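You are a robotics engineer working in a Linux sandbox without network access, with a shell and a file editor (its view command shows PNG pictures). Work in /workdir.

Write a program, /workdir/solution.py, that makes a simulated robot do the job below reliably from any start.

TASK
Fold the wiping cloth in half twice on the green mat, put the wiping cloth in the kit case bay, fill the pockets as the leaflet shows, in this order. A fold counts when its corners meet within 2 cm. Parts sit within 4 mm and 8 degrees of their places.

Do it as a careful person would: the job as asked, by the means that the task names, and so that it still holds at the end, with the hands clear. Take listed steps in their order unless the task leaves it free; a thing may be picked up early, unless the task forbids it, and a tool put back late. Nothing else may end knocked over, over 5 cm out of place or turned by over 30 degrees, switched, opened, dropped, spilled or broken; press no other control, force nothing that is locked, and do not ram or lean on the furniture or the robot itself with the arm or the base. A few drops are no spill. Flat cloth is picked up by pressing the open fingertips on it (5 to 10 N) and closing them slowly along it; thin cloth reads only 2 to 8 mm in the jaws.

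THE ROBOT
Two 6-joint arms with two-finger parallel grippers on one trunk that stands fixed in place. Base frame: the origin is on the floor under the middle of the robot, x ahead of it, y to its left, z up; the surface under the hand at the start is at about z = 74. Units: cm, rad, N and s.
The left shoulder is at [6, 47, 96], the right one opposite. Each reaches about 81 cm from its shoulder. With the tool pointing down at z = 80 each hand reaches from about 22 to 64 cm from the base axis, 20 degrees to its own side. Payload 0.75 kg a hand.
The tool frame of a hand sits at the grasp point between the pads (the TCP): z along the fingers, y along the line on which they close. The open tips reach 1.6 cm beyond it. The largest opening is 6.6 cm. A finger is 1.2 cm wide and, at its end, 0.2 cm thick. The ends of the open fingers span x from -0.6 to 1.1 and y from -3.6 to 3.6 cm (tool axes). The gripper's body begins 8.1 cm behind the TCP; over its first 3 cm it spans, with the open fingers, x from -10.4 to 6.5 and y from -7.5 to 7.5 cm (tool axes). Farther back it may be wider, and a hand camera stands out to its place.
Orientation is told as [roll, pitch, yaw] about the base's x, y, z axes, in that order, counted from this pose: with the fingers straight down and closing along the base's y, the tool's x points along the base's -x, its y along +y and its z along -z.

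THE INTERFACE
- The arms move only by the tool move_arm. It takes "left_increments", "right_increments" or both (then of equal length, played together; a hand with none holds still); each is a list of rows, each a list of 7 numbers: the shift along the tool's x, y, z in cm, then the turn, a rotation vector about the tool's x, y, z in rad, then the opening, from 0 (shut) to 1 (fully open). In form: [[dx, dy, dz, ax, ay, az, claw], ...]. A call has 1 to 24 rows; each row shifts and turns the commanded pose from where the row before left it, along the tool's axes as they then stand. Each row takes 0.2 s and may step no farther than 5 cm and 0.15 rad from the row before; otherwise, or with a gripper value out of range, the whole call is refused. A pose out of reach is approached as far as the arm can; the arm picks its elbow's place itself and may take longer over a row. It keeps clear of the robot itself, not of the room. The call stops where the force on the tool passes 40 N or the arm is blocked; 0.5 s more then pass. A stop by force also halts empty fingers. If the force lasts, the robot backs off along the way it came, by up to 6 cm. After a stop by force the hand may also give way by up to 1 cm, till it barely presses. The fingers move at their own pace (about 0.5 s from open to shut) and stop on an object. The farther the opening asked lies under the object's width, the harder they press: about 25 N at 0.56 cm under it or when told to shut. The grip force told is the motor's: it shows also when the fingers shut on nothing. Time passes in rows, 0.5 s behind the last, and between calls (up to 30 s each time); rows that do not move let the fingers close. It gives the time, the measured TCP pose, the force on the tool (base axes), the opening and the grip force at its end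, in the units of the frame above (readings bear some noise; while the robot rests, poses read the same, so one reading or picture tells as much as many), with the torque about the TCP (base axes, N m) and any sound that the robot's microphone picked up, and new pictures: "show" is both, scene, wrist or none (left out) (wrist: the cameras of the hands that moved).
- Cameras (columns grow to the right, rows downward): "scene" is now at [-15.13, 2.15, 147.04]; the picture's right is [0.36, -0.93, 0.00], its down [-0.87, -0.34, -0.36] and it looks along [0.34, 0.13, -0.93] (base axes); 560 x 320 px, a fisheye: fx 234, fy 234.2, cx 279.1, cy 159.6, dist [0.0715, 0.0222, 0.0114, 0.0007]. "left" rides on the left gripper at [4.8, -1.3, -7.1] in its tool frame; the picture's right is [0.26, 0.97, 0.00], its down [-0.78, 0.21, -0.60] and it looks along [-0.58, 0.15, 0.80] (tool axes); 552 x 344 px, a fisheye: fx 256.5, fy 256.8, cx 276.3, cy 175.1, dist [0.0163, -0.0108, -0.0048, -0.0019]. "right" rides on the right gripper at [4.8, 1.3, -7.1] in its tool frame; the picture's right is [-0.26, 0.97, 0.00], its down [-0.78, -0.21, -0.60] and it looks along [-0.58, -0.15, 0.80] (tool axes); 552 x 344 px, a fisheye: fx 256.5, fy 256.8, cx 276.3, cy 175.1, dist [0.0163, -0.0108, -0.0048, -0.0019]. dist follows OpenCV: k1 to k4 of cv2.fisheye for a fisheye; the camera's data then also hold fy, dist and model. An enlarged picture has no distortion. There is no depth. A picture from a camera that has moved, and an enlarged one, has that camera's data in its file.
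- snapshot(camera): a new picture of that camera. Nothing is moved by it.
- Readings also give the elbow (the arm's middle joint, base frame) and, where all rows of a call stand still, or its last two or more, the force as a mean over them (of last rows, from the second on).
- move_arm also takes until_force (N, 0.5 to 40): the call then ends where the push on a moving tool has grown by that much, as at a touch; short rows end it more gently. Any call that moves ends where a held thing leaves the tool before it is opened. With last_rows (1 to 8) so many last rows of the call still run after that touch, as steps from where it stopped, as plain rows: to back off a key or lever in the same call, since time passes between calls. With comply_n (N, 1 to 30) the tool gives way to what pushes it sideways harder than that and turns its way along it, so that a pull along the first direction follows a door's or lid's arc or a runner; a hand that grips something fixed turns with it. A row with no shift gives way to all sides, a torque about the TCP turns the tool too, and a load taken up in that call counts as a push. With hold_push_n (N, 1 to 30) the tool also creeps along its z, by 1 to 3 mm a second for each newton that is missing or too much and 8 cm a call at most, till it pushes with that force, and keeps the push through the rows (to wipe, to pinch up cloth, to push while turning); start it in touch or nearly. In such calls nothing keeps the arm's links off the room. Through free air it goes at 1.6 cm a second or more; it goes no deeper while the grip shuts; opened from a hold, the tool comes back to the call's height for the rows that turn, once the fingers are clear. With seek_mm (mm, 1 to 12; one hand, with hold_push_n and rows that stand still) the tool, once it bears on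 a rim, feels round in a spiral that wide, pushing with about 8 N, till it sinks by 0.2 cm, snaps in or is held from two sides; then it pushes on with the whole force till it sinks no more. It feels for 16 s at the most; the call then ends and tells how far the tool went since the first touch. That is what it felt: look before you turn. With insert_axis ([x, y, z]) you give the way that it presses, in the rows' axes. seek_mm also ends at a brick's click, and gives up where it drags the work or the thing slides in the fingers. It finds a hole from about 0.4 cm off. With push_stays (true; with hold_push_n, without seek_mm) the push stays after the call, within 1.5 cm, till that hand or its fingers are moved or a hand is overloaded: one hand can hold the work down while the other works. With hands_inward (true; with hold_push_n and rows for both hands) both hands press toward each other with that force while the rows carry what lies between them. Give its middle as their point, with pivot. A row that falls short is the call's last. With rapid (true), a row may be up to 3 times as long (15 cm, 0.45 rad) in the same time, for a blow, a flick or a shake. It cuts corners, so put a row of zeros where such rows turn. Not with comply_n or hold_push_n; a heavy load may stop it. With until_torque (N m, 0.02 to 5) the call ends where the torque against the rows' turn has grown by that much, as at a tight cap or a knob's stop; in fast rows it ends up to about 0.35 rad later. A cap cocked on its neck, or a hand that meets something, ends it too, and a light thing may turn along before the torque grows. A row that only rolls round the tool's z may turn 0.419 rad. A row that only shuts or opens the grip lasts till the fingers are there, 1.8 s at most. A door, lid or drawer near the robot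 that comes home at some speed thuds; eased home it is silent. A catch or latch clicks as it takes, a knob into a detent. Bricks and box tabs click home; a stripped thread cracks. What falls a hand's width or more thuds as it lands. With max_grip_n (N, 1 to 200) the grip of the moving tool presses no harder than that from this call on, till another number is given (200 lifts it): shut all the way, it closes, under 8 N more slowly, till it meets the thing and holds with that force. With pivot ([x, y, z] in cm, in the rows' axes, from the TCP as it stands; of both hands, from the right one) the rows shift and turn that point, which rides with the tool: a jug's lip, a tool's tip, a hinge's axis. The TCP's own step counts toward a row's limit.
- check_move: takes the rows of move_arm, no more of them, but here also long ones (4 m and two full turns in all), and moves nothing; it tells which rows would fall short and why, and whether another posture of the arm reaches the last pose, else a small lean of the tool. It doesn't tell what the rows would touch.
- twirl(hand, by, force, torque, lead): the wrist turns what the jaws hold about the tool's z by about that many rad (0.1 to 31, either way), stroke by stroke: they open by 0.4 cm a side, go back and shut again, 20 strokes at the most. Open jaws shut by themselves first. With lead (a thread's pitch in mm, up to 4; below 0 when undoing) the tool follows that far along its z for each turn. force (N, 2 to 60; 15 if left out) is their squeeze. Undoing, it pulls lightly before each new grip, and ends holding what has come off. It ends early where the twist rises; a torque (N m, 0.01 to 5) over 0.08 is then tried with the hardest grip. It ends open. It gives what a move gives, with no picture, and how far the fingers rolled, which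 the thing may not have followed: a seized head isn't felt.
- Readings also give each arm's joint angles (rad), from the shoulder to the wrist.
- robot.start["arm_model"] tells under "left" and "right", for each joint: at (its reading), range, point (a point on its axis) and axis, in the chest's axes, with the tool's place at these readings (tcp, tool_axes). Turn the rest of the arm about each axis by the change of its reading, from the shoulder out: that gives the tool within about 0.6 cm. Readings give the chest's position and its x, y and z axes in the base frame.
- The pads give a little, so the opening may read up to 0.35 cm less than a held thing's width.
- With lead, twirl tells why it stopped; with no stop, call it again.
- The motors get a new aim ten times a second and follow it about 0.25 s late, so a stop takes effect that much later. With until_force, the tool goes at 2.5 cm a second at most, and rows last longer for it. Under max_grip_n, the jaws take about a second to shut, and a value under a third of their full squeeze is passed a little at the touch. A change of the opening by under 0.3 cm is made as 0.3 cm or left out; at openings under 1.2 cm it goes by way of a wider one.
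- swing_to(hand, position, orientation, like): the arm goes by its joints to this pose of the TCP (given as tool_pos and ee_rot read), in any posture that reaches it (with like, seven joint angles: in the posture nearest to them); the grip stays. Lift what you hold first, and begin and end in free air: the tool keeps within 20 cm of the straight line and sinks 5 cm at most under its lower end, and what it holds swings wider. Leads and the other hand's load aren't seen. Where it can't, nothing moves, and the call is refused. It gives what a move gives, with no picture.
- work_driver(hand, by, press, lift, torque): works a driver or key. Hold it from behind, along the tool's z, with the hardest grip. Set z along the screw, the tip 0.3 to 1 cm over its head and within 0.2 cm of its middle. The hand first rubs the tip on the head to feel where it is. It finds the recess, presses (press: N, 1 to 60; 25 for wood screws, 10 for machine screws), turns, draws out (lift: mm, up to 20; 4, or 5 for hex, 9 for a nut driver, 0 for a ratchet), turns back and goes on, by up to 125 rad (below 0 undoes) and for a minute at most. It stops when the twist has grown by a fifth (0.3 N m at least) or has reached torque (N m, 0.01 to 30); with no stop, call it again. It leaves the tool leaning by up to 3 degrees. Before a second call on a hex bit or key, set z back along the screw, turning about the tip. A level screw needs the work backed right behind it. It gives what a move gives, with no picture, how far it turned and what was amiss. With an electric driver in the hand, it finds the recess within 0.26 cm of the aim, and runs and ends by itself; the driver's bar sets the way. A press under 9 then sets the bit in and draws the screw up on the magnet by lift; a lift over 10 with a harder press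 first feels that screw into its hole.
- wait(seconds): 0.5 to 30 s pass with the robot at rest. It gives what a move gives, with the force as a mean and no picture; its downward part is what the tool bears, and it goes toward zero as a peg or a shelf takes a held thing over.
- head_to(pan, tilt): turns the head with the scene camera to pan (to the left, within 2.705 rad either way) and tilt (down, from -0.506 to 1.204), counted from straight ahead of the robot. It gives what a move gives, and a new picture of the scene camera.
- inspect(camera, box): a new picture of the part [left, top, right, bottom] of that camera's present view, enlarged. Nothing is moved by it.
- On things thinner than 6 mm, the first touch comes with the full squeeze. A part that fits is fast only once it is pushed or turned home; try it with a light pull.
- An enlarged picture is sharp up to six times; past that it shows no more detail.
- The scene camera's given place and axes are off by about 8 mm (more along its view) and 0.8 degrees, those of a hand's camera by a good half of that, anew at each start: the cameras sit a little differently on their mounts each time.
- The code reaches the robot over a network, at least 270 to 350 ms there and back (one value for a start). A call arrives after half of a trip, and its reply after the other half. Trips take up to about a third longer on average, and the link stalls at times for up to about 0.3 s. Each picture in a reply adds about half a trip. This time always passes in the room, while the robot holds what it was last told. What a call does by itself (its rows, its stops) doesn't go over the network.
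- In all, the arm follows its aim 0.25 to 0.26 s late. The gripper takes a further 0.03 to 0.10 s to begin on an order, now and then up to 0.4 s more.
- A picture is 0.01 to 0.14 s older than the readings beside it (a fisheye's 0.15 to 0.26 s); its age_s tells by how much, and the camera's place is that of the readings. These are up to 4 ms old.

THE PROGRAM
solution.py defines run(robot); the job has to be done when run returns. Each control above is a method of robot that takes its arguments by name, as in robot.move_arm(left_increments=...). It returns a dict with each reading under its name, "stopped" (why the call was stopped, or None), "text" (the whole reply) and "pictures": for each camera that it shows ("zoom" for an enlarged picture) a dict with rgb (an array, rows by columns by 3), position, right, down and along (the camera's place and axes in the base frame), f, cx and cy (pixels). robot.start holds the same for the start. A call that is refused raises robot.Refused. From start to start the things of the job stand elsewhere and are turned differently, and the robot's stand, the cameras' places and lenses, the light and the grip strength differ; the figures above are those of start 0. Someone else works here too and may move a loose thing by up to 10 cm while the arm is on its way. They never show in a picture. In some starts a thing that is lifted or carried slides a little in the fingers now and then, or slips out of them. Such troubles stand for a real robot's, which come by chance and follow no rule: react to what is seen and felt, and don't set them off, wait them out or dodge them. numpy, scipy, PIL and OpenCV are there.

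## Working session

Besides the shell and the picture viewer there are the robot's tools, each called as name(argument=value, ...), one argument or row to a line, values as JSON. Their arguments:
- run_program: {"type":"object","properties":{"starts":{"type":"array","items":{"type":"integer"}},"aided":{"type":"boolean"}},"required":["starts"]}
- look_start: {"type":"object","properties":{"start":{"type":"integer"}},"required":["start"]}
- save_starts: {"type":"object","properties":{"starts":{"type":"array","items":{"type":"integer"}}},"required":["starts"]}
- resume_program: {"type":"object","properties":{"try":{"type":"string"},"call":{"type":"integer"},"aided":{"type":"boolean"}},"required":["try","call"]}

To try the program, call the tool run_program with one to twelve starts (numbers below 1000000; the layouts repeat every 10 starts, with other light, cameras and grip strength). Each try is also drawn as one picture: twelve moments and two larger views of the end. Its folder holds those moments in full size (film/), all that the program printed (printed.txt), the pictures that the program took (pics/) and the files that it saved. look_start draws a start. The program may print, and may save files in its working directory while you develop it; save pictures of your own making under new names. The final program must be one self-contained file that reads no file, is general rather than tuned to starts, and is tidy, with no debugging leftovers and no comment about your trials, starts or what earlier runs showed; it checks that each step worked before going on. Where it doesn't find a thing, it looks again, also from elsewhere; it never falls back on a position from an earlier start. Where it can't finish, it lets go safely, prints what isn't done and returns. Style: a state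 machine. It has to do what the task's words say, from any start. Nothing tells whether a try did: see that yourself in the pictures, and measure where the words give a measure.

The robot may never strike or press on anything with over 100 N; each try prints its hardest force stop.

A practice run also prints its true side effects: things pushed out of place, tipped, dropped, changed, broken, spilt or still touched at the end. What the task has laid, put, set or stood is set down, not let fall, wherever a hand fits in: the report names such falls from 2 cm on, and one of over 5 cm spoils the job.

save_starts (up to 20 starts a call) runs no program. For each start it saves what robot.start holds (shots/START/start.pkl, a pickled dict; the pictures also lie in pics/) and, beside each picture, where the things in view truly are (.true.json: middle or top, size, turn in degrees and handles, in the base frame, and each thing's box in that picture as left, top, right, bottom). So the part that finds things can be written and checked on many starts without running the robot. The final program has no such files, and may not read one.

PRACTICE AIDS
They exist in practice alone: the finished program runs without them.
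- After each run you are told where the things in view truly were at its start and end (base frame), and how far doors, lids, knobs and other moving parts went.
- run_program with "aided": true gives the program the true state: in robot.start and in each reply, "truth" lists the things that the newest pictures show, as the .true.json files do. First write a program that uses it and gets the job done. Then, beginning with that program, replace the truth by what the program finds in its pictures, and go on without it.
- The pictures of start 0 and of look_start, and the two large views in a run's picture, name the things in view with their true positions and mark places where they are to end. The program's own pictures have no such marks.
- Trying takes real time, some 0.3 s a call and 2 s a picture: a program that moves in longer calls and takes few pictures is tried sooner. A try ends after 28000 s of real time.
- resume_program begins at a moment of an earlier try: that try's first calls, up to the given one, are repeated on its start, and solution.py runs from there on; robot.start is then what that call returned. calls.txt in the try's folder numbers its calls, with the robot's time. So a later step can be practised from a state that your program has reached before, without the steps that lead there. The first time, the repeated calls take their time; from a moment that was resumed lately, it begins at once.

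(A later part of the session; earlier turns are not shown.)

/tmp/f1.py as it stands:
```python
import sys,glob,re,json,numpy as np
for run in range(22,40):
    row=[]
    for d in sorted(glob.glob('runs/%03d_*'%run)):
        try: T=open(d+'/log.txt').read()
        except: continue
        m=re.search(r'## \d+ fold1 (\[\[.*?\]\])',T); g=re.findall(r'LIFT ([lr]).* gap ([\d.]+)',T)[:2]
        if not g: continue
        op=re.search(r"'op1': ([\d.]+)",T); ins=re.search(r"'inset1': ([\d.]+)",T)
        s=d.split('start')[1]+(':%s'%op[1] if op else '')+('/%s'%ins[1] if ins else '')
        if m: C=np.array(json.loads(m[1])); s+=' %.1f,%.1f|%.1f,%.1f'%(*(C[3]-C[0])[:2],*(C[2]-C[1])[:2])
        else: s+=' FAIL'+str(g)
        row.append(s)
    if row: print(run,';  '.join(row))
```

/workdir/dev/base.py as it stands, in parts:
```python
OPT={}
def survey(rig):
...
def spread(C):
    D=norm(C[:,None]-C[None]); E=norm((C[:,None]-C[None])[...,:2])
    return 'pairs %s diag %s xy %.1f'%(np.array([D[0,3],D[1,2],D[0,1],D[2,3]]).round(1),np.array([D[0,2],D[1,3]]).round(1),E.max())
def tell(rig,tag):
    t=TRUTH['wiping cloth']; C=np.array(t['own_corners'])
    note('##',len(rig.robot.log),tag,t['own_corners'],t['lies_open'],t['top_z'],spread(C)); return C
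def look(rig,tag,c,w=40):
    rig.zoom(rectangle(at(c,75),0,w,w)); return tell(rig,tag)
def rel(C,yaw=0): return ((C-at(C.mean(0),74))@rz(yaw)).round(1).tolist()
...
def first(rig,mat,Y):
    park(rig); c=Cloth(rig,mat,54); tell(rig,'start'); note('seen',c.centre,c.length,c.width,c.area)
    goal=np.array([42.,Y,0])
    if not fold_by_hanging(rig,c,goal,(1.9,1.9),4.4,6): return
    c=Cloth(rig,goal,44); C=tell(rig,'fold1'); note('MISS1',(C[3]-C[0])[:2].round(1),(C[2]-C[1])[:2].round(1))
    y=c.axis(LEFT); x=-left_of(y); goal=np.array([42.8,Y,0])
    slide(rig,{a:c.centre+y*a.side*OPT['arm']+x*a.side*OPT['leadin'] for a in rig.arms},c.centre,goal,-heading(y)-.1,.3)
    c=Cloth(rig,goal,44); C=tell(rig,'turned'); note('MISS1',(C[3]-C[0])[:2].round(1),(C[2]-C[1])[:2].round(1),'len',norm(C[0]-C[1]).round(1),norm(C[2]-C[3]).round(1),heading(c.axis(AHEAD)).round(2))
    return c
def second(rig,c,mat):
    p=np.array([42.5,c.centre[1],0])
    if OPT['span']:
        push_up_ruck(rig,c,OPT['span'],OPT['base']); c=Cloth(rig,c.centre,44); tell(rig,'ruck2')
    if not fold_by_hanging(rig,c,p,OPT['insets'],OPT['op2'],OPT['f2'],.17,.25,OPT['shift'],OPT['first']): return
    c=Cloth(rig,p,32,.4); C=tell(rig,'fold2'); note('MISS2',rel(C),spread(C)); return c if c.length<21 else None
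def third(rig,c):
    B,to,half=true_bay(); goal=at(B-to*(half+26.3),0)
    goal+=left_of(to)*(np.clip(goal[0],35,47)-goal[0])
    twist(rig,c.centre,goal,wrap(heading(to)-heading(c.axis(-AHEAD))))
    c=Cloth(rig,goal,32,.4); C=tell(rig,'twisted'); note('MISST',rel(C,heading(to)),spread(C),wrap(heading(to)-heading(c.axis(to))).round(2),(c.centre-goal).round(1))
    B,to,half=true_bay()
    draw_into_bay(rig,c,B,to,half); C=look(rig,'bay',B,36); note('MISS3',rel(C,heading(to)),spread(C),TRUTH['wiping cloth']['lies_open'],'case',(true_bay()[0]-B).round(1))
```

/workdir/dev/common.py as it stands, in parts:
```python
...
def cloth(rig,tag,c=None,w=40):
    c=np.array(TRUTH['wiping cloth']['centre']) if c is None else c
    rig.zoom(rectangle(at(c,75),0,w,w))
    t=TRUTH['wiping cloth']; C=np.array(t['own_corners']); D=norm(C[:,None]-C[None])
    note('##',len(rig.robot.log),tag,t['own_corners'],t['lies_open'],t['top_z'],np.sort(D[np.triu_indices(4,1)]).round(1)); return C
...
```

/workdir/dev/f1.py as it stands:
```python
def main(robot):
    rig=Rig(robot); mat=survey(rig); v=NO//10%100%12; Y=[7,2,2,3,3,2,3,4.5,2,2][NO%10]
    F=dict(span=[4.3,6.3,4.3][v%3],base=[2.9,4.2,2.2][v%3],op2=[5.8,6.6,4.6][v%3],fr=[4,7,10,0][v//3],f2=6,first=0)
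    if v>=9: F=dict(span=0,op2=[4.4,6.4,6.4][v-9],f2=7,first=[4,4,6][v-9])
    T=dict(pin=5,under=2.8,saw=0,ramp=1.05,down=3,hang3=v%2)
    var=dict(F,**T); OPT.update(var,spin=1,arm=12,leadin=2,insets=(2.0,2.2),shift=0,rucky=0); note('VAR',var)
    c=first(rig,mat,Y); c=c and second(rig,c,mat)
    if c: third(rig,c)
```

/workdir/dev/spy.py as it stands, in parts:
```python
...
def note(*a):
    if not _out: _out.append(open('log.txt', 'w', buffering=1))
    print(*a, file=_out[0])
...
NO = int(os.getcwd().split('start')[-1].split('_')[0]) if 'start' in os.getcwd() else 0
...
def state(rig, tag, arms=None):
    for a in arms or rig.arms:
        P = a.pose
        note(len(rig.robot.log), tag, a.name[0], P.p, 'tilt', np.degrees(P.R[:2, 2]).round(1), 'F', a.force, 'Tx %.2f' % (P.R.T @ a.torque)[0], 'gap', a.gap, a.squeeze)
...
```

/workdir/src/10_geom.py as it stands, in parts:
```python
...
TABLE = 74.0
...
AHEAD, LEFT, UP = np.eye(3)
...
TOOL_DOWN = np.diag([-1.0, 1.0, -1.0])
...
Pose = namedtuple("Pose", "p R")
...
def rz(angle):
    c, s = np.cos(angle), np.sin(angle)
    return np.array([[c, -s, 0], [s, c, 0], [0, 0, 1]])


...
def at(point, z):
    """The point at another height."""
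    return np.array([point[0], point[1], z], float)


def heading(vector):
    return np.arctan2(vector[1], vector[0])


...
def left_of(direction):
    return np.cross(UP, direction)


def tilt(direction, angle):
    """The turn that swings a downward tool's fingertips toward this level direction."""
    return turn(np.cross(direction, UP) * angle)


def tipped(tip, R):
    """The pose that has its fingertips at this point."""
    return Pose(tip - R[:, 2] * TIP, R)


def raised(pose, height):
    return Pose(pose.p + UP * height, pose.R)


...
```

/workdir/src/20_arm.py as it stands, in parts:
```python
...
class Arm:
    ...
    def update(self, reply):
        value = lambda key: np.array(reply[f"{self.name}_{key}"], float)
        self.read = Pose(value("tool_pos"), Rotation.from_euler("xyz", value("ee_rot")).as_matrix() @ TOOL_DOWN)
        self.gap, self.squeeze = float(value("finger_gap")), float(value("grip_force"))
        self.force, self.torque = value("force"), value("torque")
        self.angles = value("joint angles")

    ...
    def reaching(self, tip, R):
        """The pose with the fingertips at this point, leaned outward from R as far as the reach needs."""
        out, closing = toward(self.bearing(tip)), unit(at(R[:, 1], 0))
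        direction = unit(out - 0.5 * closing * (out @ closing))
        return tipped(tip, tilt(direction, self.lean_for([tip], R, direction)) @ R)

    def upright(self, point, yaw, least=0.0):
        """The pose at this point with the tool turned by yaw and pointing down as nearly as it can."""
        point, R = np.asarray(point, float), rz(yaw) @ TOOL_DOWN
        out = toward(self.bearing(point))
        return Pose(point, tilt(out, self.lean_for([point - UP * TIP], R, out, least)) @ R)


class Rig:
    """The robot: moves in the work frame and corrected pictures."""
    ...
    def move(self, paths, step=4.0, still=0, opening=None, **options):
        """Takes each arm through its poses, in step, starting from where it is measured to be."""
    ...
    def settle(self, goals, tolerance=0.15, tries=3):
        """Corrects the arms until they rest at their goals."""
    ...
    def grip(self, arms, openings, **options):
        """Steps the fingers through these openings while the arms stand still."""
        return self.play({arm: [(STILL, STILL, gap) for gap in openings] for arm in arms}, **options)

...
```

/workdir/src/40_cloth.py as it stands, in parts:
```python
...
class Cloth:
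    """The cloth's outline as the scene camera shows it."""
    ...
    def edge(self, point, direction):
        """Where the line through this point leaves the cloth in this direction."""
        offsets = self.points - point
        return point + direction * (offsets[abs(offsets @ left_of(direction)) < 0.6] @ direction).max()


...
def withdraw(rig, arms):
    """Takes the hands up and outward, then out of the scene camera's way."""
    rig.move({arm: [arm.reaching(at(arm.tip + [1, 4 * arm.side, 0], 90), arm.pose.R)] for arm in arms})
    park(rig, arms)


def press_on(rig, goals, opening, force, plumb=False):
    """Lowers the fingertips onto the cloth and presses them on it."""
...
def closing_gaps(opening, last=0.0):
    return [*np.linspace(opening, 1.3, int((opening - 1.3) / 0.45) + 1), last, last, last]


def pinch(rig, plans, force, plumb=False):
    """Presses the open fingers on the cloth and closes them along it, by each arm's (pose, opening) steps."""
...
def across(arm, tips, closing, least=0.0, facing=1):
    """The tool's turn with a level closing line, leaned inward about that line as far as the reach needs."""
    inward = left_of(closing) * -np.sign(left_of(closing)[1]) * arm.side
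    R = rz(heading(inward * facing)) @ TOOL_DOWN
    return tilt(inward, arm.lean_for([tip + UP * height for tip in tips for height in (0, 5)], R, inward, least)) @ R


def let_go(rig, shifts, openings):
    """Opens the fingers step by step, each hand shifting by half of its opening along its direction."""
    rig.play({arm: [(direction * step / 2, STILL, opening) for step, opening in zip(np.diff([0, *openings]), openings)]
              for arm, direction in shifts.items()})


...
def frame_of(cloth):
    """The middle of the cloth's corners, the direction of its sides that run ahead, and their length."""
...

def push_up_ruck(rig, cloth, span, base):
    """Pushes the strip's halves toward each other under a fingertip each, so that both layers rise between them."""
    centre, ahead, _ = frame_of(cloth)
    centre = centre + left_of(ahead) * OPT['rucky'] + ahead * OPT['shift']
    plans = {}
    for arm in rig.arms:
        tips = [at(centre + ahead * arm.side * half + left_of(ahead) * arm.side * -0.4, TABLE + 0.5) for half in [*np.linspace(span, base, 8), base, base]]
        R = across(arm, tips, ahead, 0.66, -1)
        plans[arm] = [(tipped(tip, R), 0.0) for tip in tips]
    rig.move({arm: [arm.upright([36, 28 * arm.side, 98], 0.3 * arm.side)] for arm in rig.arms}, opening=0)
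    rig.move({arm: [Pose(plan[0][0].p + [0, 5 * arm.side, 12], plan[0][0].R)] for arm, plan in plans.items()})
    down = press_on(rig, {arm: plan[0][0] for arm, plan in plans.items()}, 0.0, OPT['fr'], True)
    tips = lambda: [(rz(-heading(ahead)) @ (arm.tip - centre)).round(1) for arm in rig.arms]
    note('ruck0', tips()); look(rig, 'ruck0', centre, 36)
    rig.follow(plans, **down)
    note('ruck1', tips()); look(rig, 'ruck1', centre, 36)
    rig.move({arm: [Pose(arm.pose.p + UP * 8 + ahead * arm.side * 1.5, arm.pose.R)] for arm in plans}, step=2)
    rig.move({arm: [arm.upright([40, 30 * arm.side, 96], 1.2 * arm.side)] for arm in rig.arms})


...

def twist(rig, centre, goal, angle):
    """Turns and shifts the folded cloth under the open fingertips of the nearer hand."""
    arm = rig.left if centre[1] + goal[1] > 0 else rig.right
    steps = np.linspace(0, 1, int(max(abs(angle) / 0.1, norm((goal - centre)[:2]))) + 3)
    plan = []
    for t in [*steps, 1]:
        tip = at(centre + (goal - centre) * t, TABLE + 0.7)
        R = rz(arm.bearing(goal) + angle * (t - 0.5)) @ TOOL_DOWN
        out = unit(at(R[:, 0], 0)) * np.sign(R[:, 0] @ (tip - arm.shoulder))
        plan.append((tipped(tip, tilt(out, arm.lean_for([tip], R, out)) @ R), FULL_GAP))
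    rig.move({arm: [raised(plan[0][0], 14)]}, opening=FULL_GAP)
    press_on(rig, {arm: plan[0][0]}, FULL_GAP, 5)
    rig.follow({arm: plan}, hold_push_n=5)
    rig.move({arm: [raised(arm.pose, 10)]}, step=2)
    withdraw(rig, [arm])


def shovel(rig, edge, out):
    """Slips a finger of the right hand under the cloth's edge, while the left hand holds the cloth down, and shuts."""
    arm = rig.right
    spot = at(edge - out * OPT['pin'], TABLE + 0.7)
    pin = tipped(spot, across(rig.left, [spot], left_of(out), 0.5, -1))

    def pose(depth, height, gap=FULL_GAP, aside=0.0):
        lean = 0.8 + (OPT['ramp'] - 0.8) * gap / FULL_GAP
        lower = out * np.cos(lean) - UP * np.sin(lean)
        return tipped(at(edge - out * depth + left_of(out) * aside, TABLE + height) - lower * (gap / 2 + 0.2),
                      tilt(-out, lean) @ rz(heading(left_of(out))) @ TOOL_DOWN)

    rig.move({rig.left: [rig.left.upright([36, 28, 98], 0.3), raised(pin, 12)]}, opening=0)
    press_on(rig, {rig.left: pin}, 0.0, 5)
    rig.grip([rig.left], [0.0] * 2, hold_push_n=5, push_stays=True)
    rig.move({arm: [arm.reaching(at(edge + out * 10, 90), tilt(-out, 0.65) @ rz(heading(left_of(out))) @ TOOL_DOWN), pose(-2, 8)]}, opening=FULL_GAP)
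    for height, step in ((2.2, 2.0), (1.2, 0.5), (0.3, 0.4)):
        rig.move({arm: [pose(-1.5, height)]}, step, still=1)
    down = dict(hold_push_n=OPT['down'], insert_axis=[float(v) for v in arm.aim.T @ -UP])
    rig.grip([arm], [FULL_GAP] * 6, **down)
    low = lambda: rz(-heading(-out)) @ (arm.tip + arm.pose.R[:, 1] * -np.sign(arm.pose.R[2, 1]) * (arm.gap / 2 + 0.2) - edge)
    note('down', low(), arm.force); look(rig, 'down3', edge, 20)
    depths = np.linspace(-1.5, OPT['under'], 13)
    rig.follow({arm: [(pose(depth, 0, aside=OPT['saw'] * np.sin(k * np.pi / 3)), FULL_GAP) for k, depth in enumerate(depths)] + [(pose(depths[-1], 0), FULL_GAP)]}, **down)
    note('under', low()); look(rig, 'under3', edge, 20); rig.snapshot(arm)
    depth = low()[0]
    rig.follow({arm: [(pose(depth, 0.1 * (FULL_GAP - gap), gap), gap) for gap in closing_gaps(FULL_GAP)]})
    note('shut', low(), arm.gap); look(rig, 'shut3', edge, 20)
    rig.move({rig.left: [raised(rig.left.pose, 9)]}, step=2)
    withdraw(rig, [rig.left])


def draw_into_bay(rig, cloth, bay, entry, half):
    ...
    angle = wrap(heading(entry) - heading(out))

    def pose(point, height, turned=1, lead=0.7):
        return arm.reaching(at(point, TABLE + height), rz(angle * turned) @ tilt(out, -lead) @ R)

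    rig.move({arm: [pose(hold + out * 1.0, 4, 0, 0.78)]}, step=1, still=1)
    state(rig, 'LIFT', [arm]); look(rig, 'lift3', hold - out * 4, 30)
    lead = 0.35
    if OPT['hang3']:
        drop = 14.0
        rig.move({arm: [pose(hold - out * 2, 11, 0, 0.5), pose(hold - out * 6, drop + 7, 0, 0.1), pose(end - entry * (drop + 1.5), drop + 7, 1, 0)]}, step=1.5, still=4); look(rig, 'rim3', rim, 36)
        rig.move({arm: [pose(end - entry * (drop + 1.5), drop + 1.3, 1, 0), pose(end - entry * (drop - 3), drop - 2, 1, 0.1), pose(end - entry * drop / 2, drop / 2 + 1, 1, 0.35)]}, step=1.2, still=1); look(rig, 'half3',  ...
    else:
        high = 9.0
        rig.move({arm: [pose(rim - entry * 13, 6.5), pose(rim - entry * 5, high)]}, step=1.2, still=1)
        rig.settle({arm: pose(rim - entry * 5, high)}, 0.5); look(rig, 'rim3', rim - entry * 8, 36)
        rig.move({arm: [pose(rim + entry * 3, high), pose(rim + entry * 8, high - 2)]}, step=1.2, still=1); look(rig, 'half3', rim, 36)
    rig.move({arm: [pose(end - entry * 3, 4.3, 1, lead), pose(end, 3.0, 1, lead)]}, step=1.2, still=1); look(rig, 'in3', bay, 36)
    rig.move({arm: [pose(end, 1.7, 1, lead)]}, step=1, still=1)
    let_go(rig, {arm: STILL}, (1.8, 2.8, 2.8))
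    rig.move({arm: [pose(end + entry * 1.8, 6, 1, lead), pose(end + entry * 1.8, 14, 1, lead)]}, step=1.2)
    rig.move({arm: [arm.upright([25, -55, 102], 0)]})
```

```bash
cd /workdir && cp src/40_cloth.py dev/old_cloth_034.py && python3 - <<'E'
s=open('src/40_cloth.py').read()
a=s.index('def push_up_ruck'); b=s.index('def twist')
new='''def laying_path(drop, low):
    """Stations (way back, height, share of the final lean) that lay down a cloth hanging by this much."""
    return [(0, drop + 0.9, 0), (5, drop - 2.4, 0.2), (drop / 2 + 3, drop / 2, 0.7), (drop + 1, low + 1.5, 1), (drop + 3, low, 1)]


def pinch_plan(spot, R, opening=4.4):
    return [(tipped(at(spot, TABLE + 0.15 + 0.5 * abs(R[2, 0])), R), gap) for gap in closing_gaps(opening)]


def fold_by_hanging(rig, cloth, goal):
    """Lifts the cloth by the middle of its sides, so that its halves hang together, and lays it down so."""
    centre, ahead, length = frame_of(cloth)
    offsets = {arm: left_of(ahead) * arm.side * (length / 2 - 1.9) for arm in rig.arms}
    turns = {arm: across(arm, [at(centre + offsets[arm], TABLE)], ahead) for arm in rig.arms}
    pinch(rig, {arm: pinch_plan(centre + offsets[arm], turns[arm], OPT['op1']) for arm in rig.arms}, OPT['f1'], True)

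    def go(*stations, **options):
        rig.move({arm: [arm.reaching(at(point + rz(-heading(ahead) * turned) @ offsets[arm] * 0.99, TABLE + height),
                                     tilt(AHEAD, lean * 0.4) @ rz(-heading(ahead) * turned) @ turns[arm])
                        for point, height, turned, lean in stations] for arm in rig.arms}, **options)

    go((centre, 7, 0, 0), step=1.5, still=1)
    state(rig, 'LIFT')
    if min(arm.gap for arm in rig.arms) < 0.1:
        return False
    drop = length / 2 - 1.7
    begin = goal + AHEAD * 11.25
    end = begin - AHEAD * (drop + 3)
    go((centre, drop + 4, 0, 0), step=2)
    go(*[(centre + (begin - centre) * t, drop + 4, t, 0) for t in (0.25, 0.5, 0.75, 1)], step=2, still=3)
    go(*[(begin - AHEAD * back, height, 1, lean) for back, height, lean in laying_path(drop, 1.1)], step=1.2, still=1)
    let_go(rig, {arm: -AHEAD for arm in rig.arms}, (1.5, 2.6, 2.6))
    go((end - AHEAD * 3.2, 2.6, 1, 1), (end - AHEAD * 4.2, 10, 1, 1), step=1.2)
    withdraw(rig, rig.arms)
    return True


def fold_over_finger(rig, cloth, goal):
    """Hangs the strip over a finger at its open side and from a pinch at its spine, and lays it down so."""
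    centre, ahead, length = frame_of(cloth)
    left, right = rig.arms
    aside = left_of(ahead)
    spot = cloth.edge(centre, aside) - aside * OPT['inset']
    shovel(rig, cloth.edge(centre + ahead * OPT['shift'], -aside), -aside)
    R = across(left, [at(spot, TABLE)], ahead, 0.17)
    pinch(rig, {left: pinch_plan(spot, R)}, 7, True)
    offsets = {arm: at(arm.tip - centre, 0) for arm in rig.arms}
    note('offsets', *[rz(-heading(ahead)) @ o for o in offsets.values()]); look(rig, 'pinched', centre, 40)
    drops = {left: length / 2 - 1.7, right: length / 2 - OPT['dr']}

    def pose(arm, point, height, turned=1, lean=0.0, flat=1.0):
        tip = at(point + rz(-heading(ahead) * turned) @ offsets[arm] * OPT['taut'], TABLE + height)
        if arm is left:
            return arm.reaching(tip, tilt(AHEAD, lean * 0.4) @ rz(-heading(ahead) * turned) @ R)
        slope = min(OPT['air'], 0.8 + 0.1 * height)
        return tipped(tip, rz(heading(ahead) * (1 - turned)) @ tilt(LEFT, slope) @ rz(lean * OPT['roll']) @ TOOL_DOWN)

    rig.move({arm: [pose(arm, centre, 3, 0), pose(arm, centre, 7, 0)] for arm in rig.arms}, step=1.5, still=1)
    state(rig, 'LIFT'); look(rig, 'lift2', centre, 36)
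    if min(arm.gap for arm in rig.arms) < 0.1:
        return False
    begin = goal + AHEAD * 11.25
    rig.move({arm: [pose(arm, centre + (begin - centre) * t, drop + 4, t) for t in (0, 0.25, 0.5, 0.75, 1)]
              for arm, drop in drops.items()}, step=2, still=3)
    look(rig, 'hang', begin + AHEAD * 8, 40)
    lows = {left: 1.3, right: OPT['low']}
    rig.move({arm: [pose(arm, begin - AHEAD * back, height, 1, lean) for back, height, lean in laying_path(drop, lows[arm])]
              for arm, drop in drops.items()}, step=1.2, still=1)
    look(rig, 'laid', goal, 30); note('tip', right.tip)
    closing = right.pose.R[:, 1]
    let_go(rig, {right: closing * np.sign(closing[2]) * OPT['keep']}, (1.5, 2.4, 2.4))
    held = right.pose
    rig.move({right: [Pose(held.p - LEFT * 4.5 + UP * 1.2, held.R), Pose(held.p - LEFT * 5.5 + UP * 9, held.R)]}, step=1.0)
    look(rig, 'out', goal, 30)
    end = begin - AHEAD * (drops[left] + 3)
    let_go(rig, {left: -AHEAD}, (1.5, 2.6, 2.6))
    rig.move({left: [pose(left, end - AHEAD * 3.2, 2.8, 1, 1), pose(left, end - AHEAD * 4.2, 10, 1, 1)]}, step=1.2)
    withdraw(rig, rig.arms)
    return True


'''
s=s[:a]+new+s[b:]
s=s.replace("across(rig.left, [spot], left_of(out), 0.5, -1))","across(rig.left, [spot], left_of(out), 0.68))")
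s=s.replace("rig.left.upright([36, 28, 98], 0.3), raised(pin, 12)","raised(pin, 12)")
s=s.replace('''    press_on(rig, {rig.left: pin}, 0.0, 5)
    rig.grip([rig.left], [0.0] * 2, hold_push_n=5, push_stays=True)''','''    push = press_on(rig, {rig.left: pin}, 0.0, 5, True)
    rig.grip([rig.left], [0.0] * 2, **push, push_stays=True)''')
s=s.replace('''    rig.move({rig.left: [raised(rig.left.pose, 9)]}, step=2)
    withdraw(rig, [rig.left])
''','''    rig.move({rig.left: [raised(rig.left.pose, 5), Pose(rig.left.pose.p + UP * 8 - out * 6, rig.left.pose.R)]}, step=2)
''')
s=s.replace('''    shovel(rig, edge, out)
    hold''','''    shovel(rig, edge, out)
    withdraw(rig, [rig.left])
    hold''')
a=s.index("    if OPT['hang3']:"); b=s.index("    rig.move({arm: [pose(end - entry * 3, 4.3")
s=s[:a]+'''    high = 9.0
    rig.move({arm: [pose(rim - entry * 13, 6.5), pose(rim - entry * 5, high)]}, step=1.2, still=1)
    rig.settle({arm: pose(rim - entry * 5, high)}, 0.5); look(rig, 'rim3', rim - entry * 8, 36)
    rig.move({arm: [pose(rim + entry * 3, high), pose(rim + entry * 8, high - 2)]}, step=1.2, still=1); look(rig, 'half3', rim, 36)
'''+s[b:]
open('src/40_cloth.py','w').write(s)
s=open('dev/base.py').read()
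s=s.replace("if not fold_by_hanging(rig,c,goal,(1.9,1.9),4.4,6): return","if not fold_by_hanging(rig,c,goal): return")
s=s.replace("goal=np.array([42.,Y,0])","goal=np.array([42.,(Y+c.centre[1])/2,0])")
a=s.index('def second'); b=s.index('def third')
s=s[:a]+'''def second(rig,c,mat):
    p=np.array([41.,c.centre[1],0])
    if not fold_over_finger(rig,c,p): return
    c=Cloth(rig,p,32,.4); C=tell(rig,'fold2'); note('MISS2',rel(C),spread(C)); return c if c.length<21 else None
'''+s[b:]
open('dev/base.py','w').write(s)
open('dev/f1.py','w').write('''def main(robot):
    rig=Rig(robot); mat=survey(rig); v=NO//10%100%12; Y=[12.5,6,6,4,9,6,6,10.5,6,4][NO%10]
    F=dict(air=[1.0,1.35][v%2],low=[1.6,2.4][v//2%2],roll=[0,0,.6][v//4],keep=[1,0,1][v//4],f1=[6,9,12][v%3],op1=4.4)
    T=dict(pin=5,under=2.8,saw=0,ramp=1.05,down=3)
    OPT.update(F,**T,spin=1,arm=12,leadin=2,inset=2.0,shift=0.6,dr=.5,taut=1); note('VAR',F)
    c=first(rig,mat,Y); c=c and second(rig,c,mat)
''')
E
dev/build.sh dev/base.py dev/f1.py; cat dev/dry.py; timeout 500 python3 /tmp/k.py 0 1 9 2>&1 | tail -40
```

```text
built
"kinematic dry run of solution.py with a fake robot and a fake cloth"
import pickle,sys,os,numpy as np
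os.makedirs('/tmp/dry',exist_ok=True); os.chdir('/tmp/dry')
G={}; exec(open('/workdir/solution.py').read(),G); globals().update(G)
LIM=np.array([[-3.05,3.05],[-1.8,1.22],[.04,3.1],[-3.05,3.05],[-1.83,2.19],[-3.05,3.05]])
def margin(a,g):
    q=a.inverse(g); return min((q-LIM[:,0]).min(),(LIM[:,1]-q).min(),(q[4]-.2),(60.3-norm(g.p-g.R[:,2]*a.HAND-a.shoulder))/10)
def dry(no,hook):
    st=pickle.load(open('/workdir/shots/%d/start.pkl'%(no%10),'rb'))
    class F: start=st; log=[]
    rig=Rig(F()); bad=[]
    def play(rows,**o):
        for a,rs in rows.items():
            p,R=a.read
            for s,w,g in rs:
                p,R=p+s,turn(w)@R; m=margin(a,Pose(p,R))
                if m<.02: bad.append((a.name,len(F.log),p.round(0).tolist(),a.inverse(Pose(p,R)).round(1).tolist()))
            a.read=Pose(p,R); a.aim=R; a.opening=g; a.gap=max(g,.2)
        F.log.append(1); return True
    rig.play=play; return rig,bad
```

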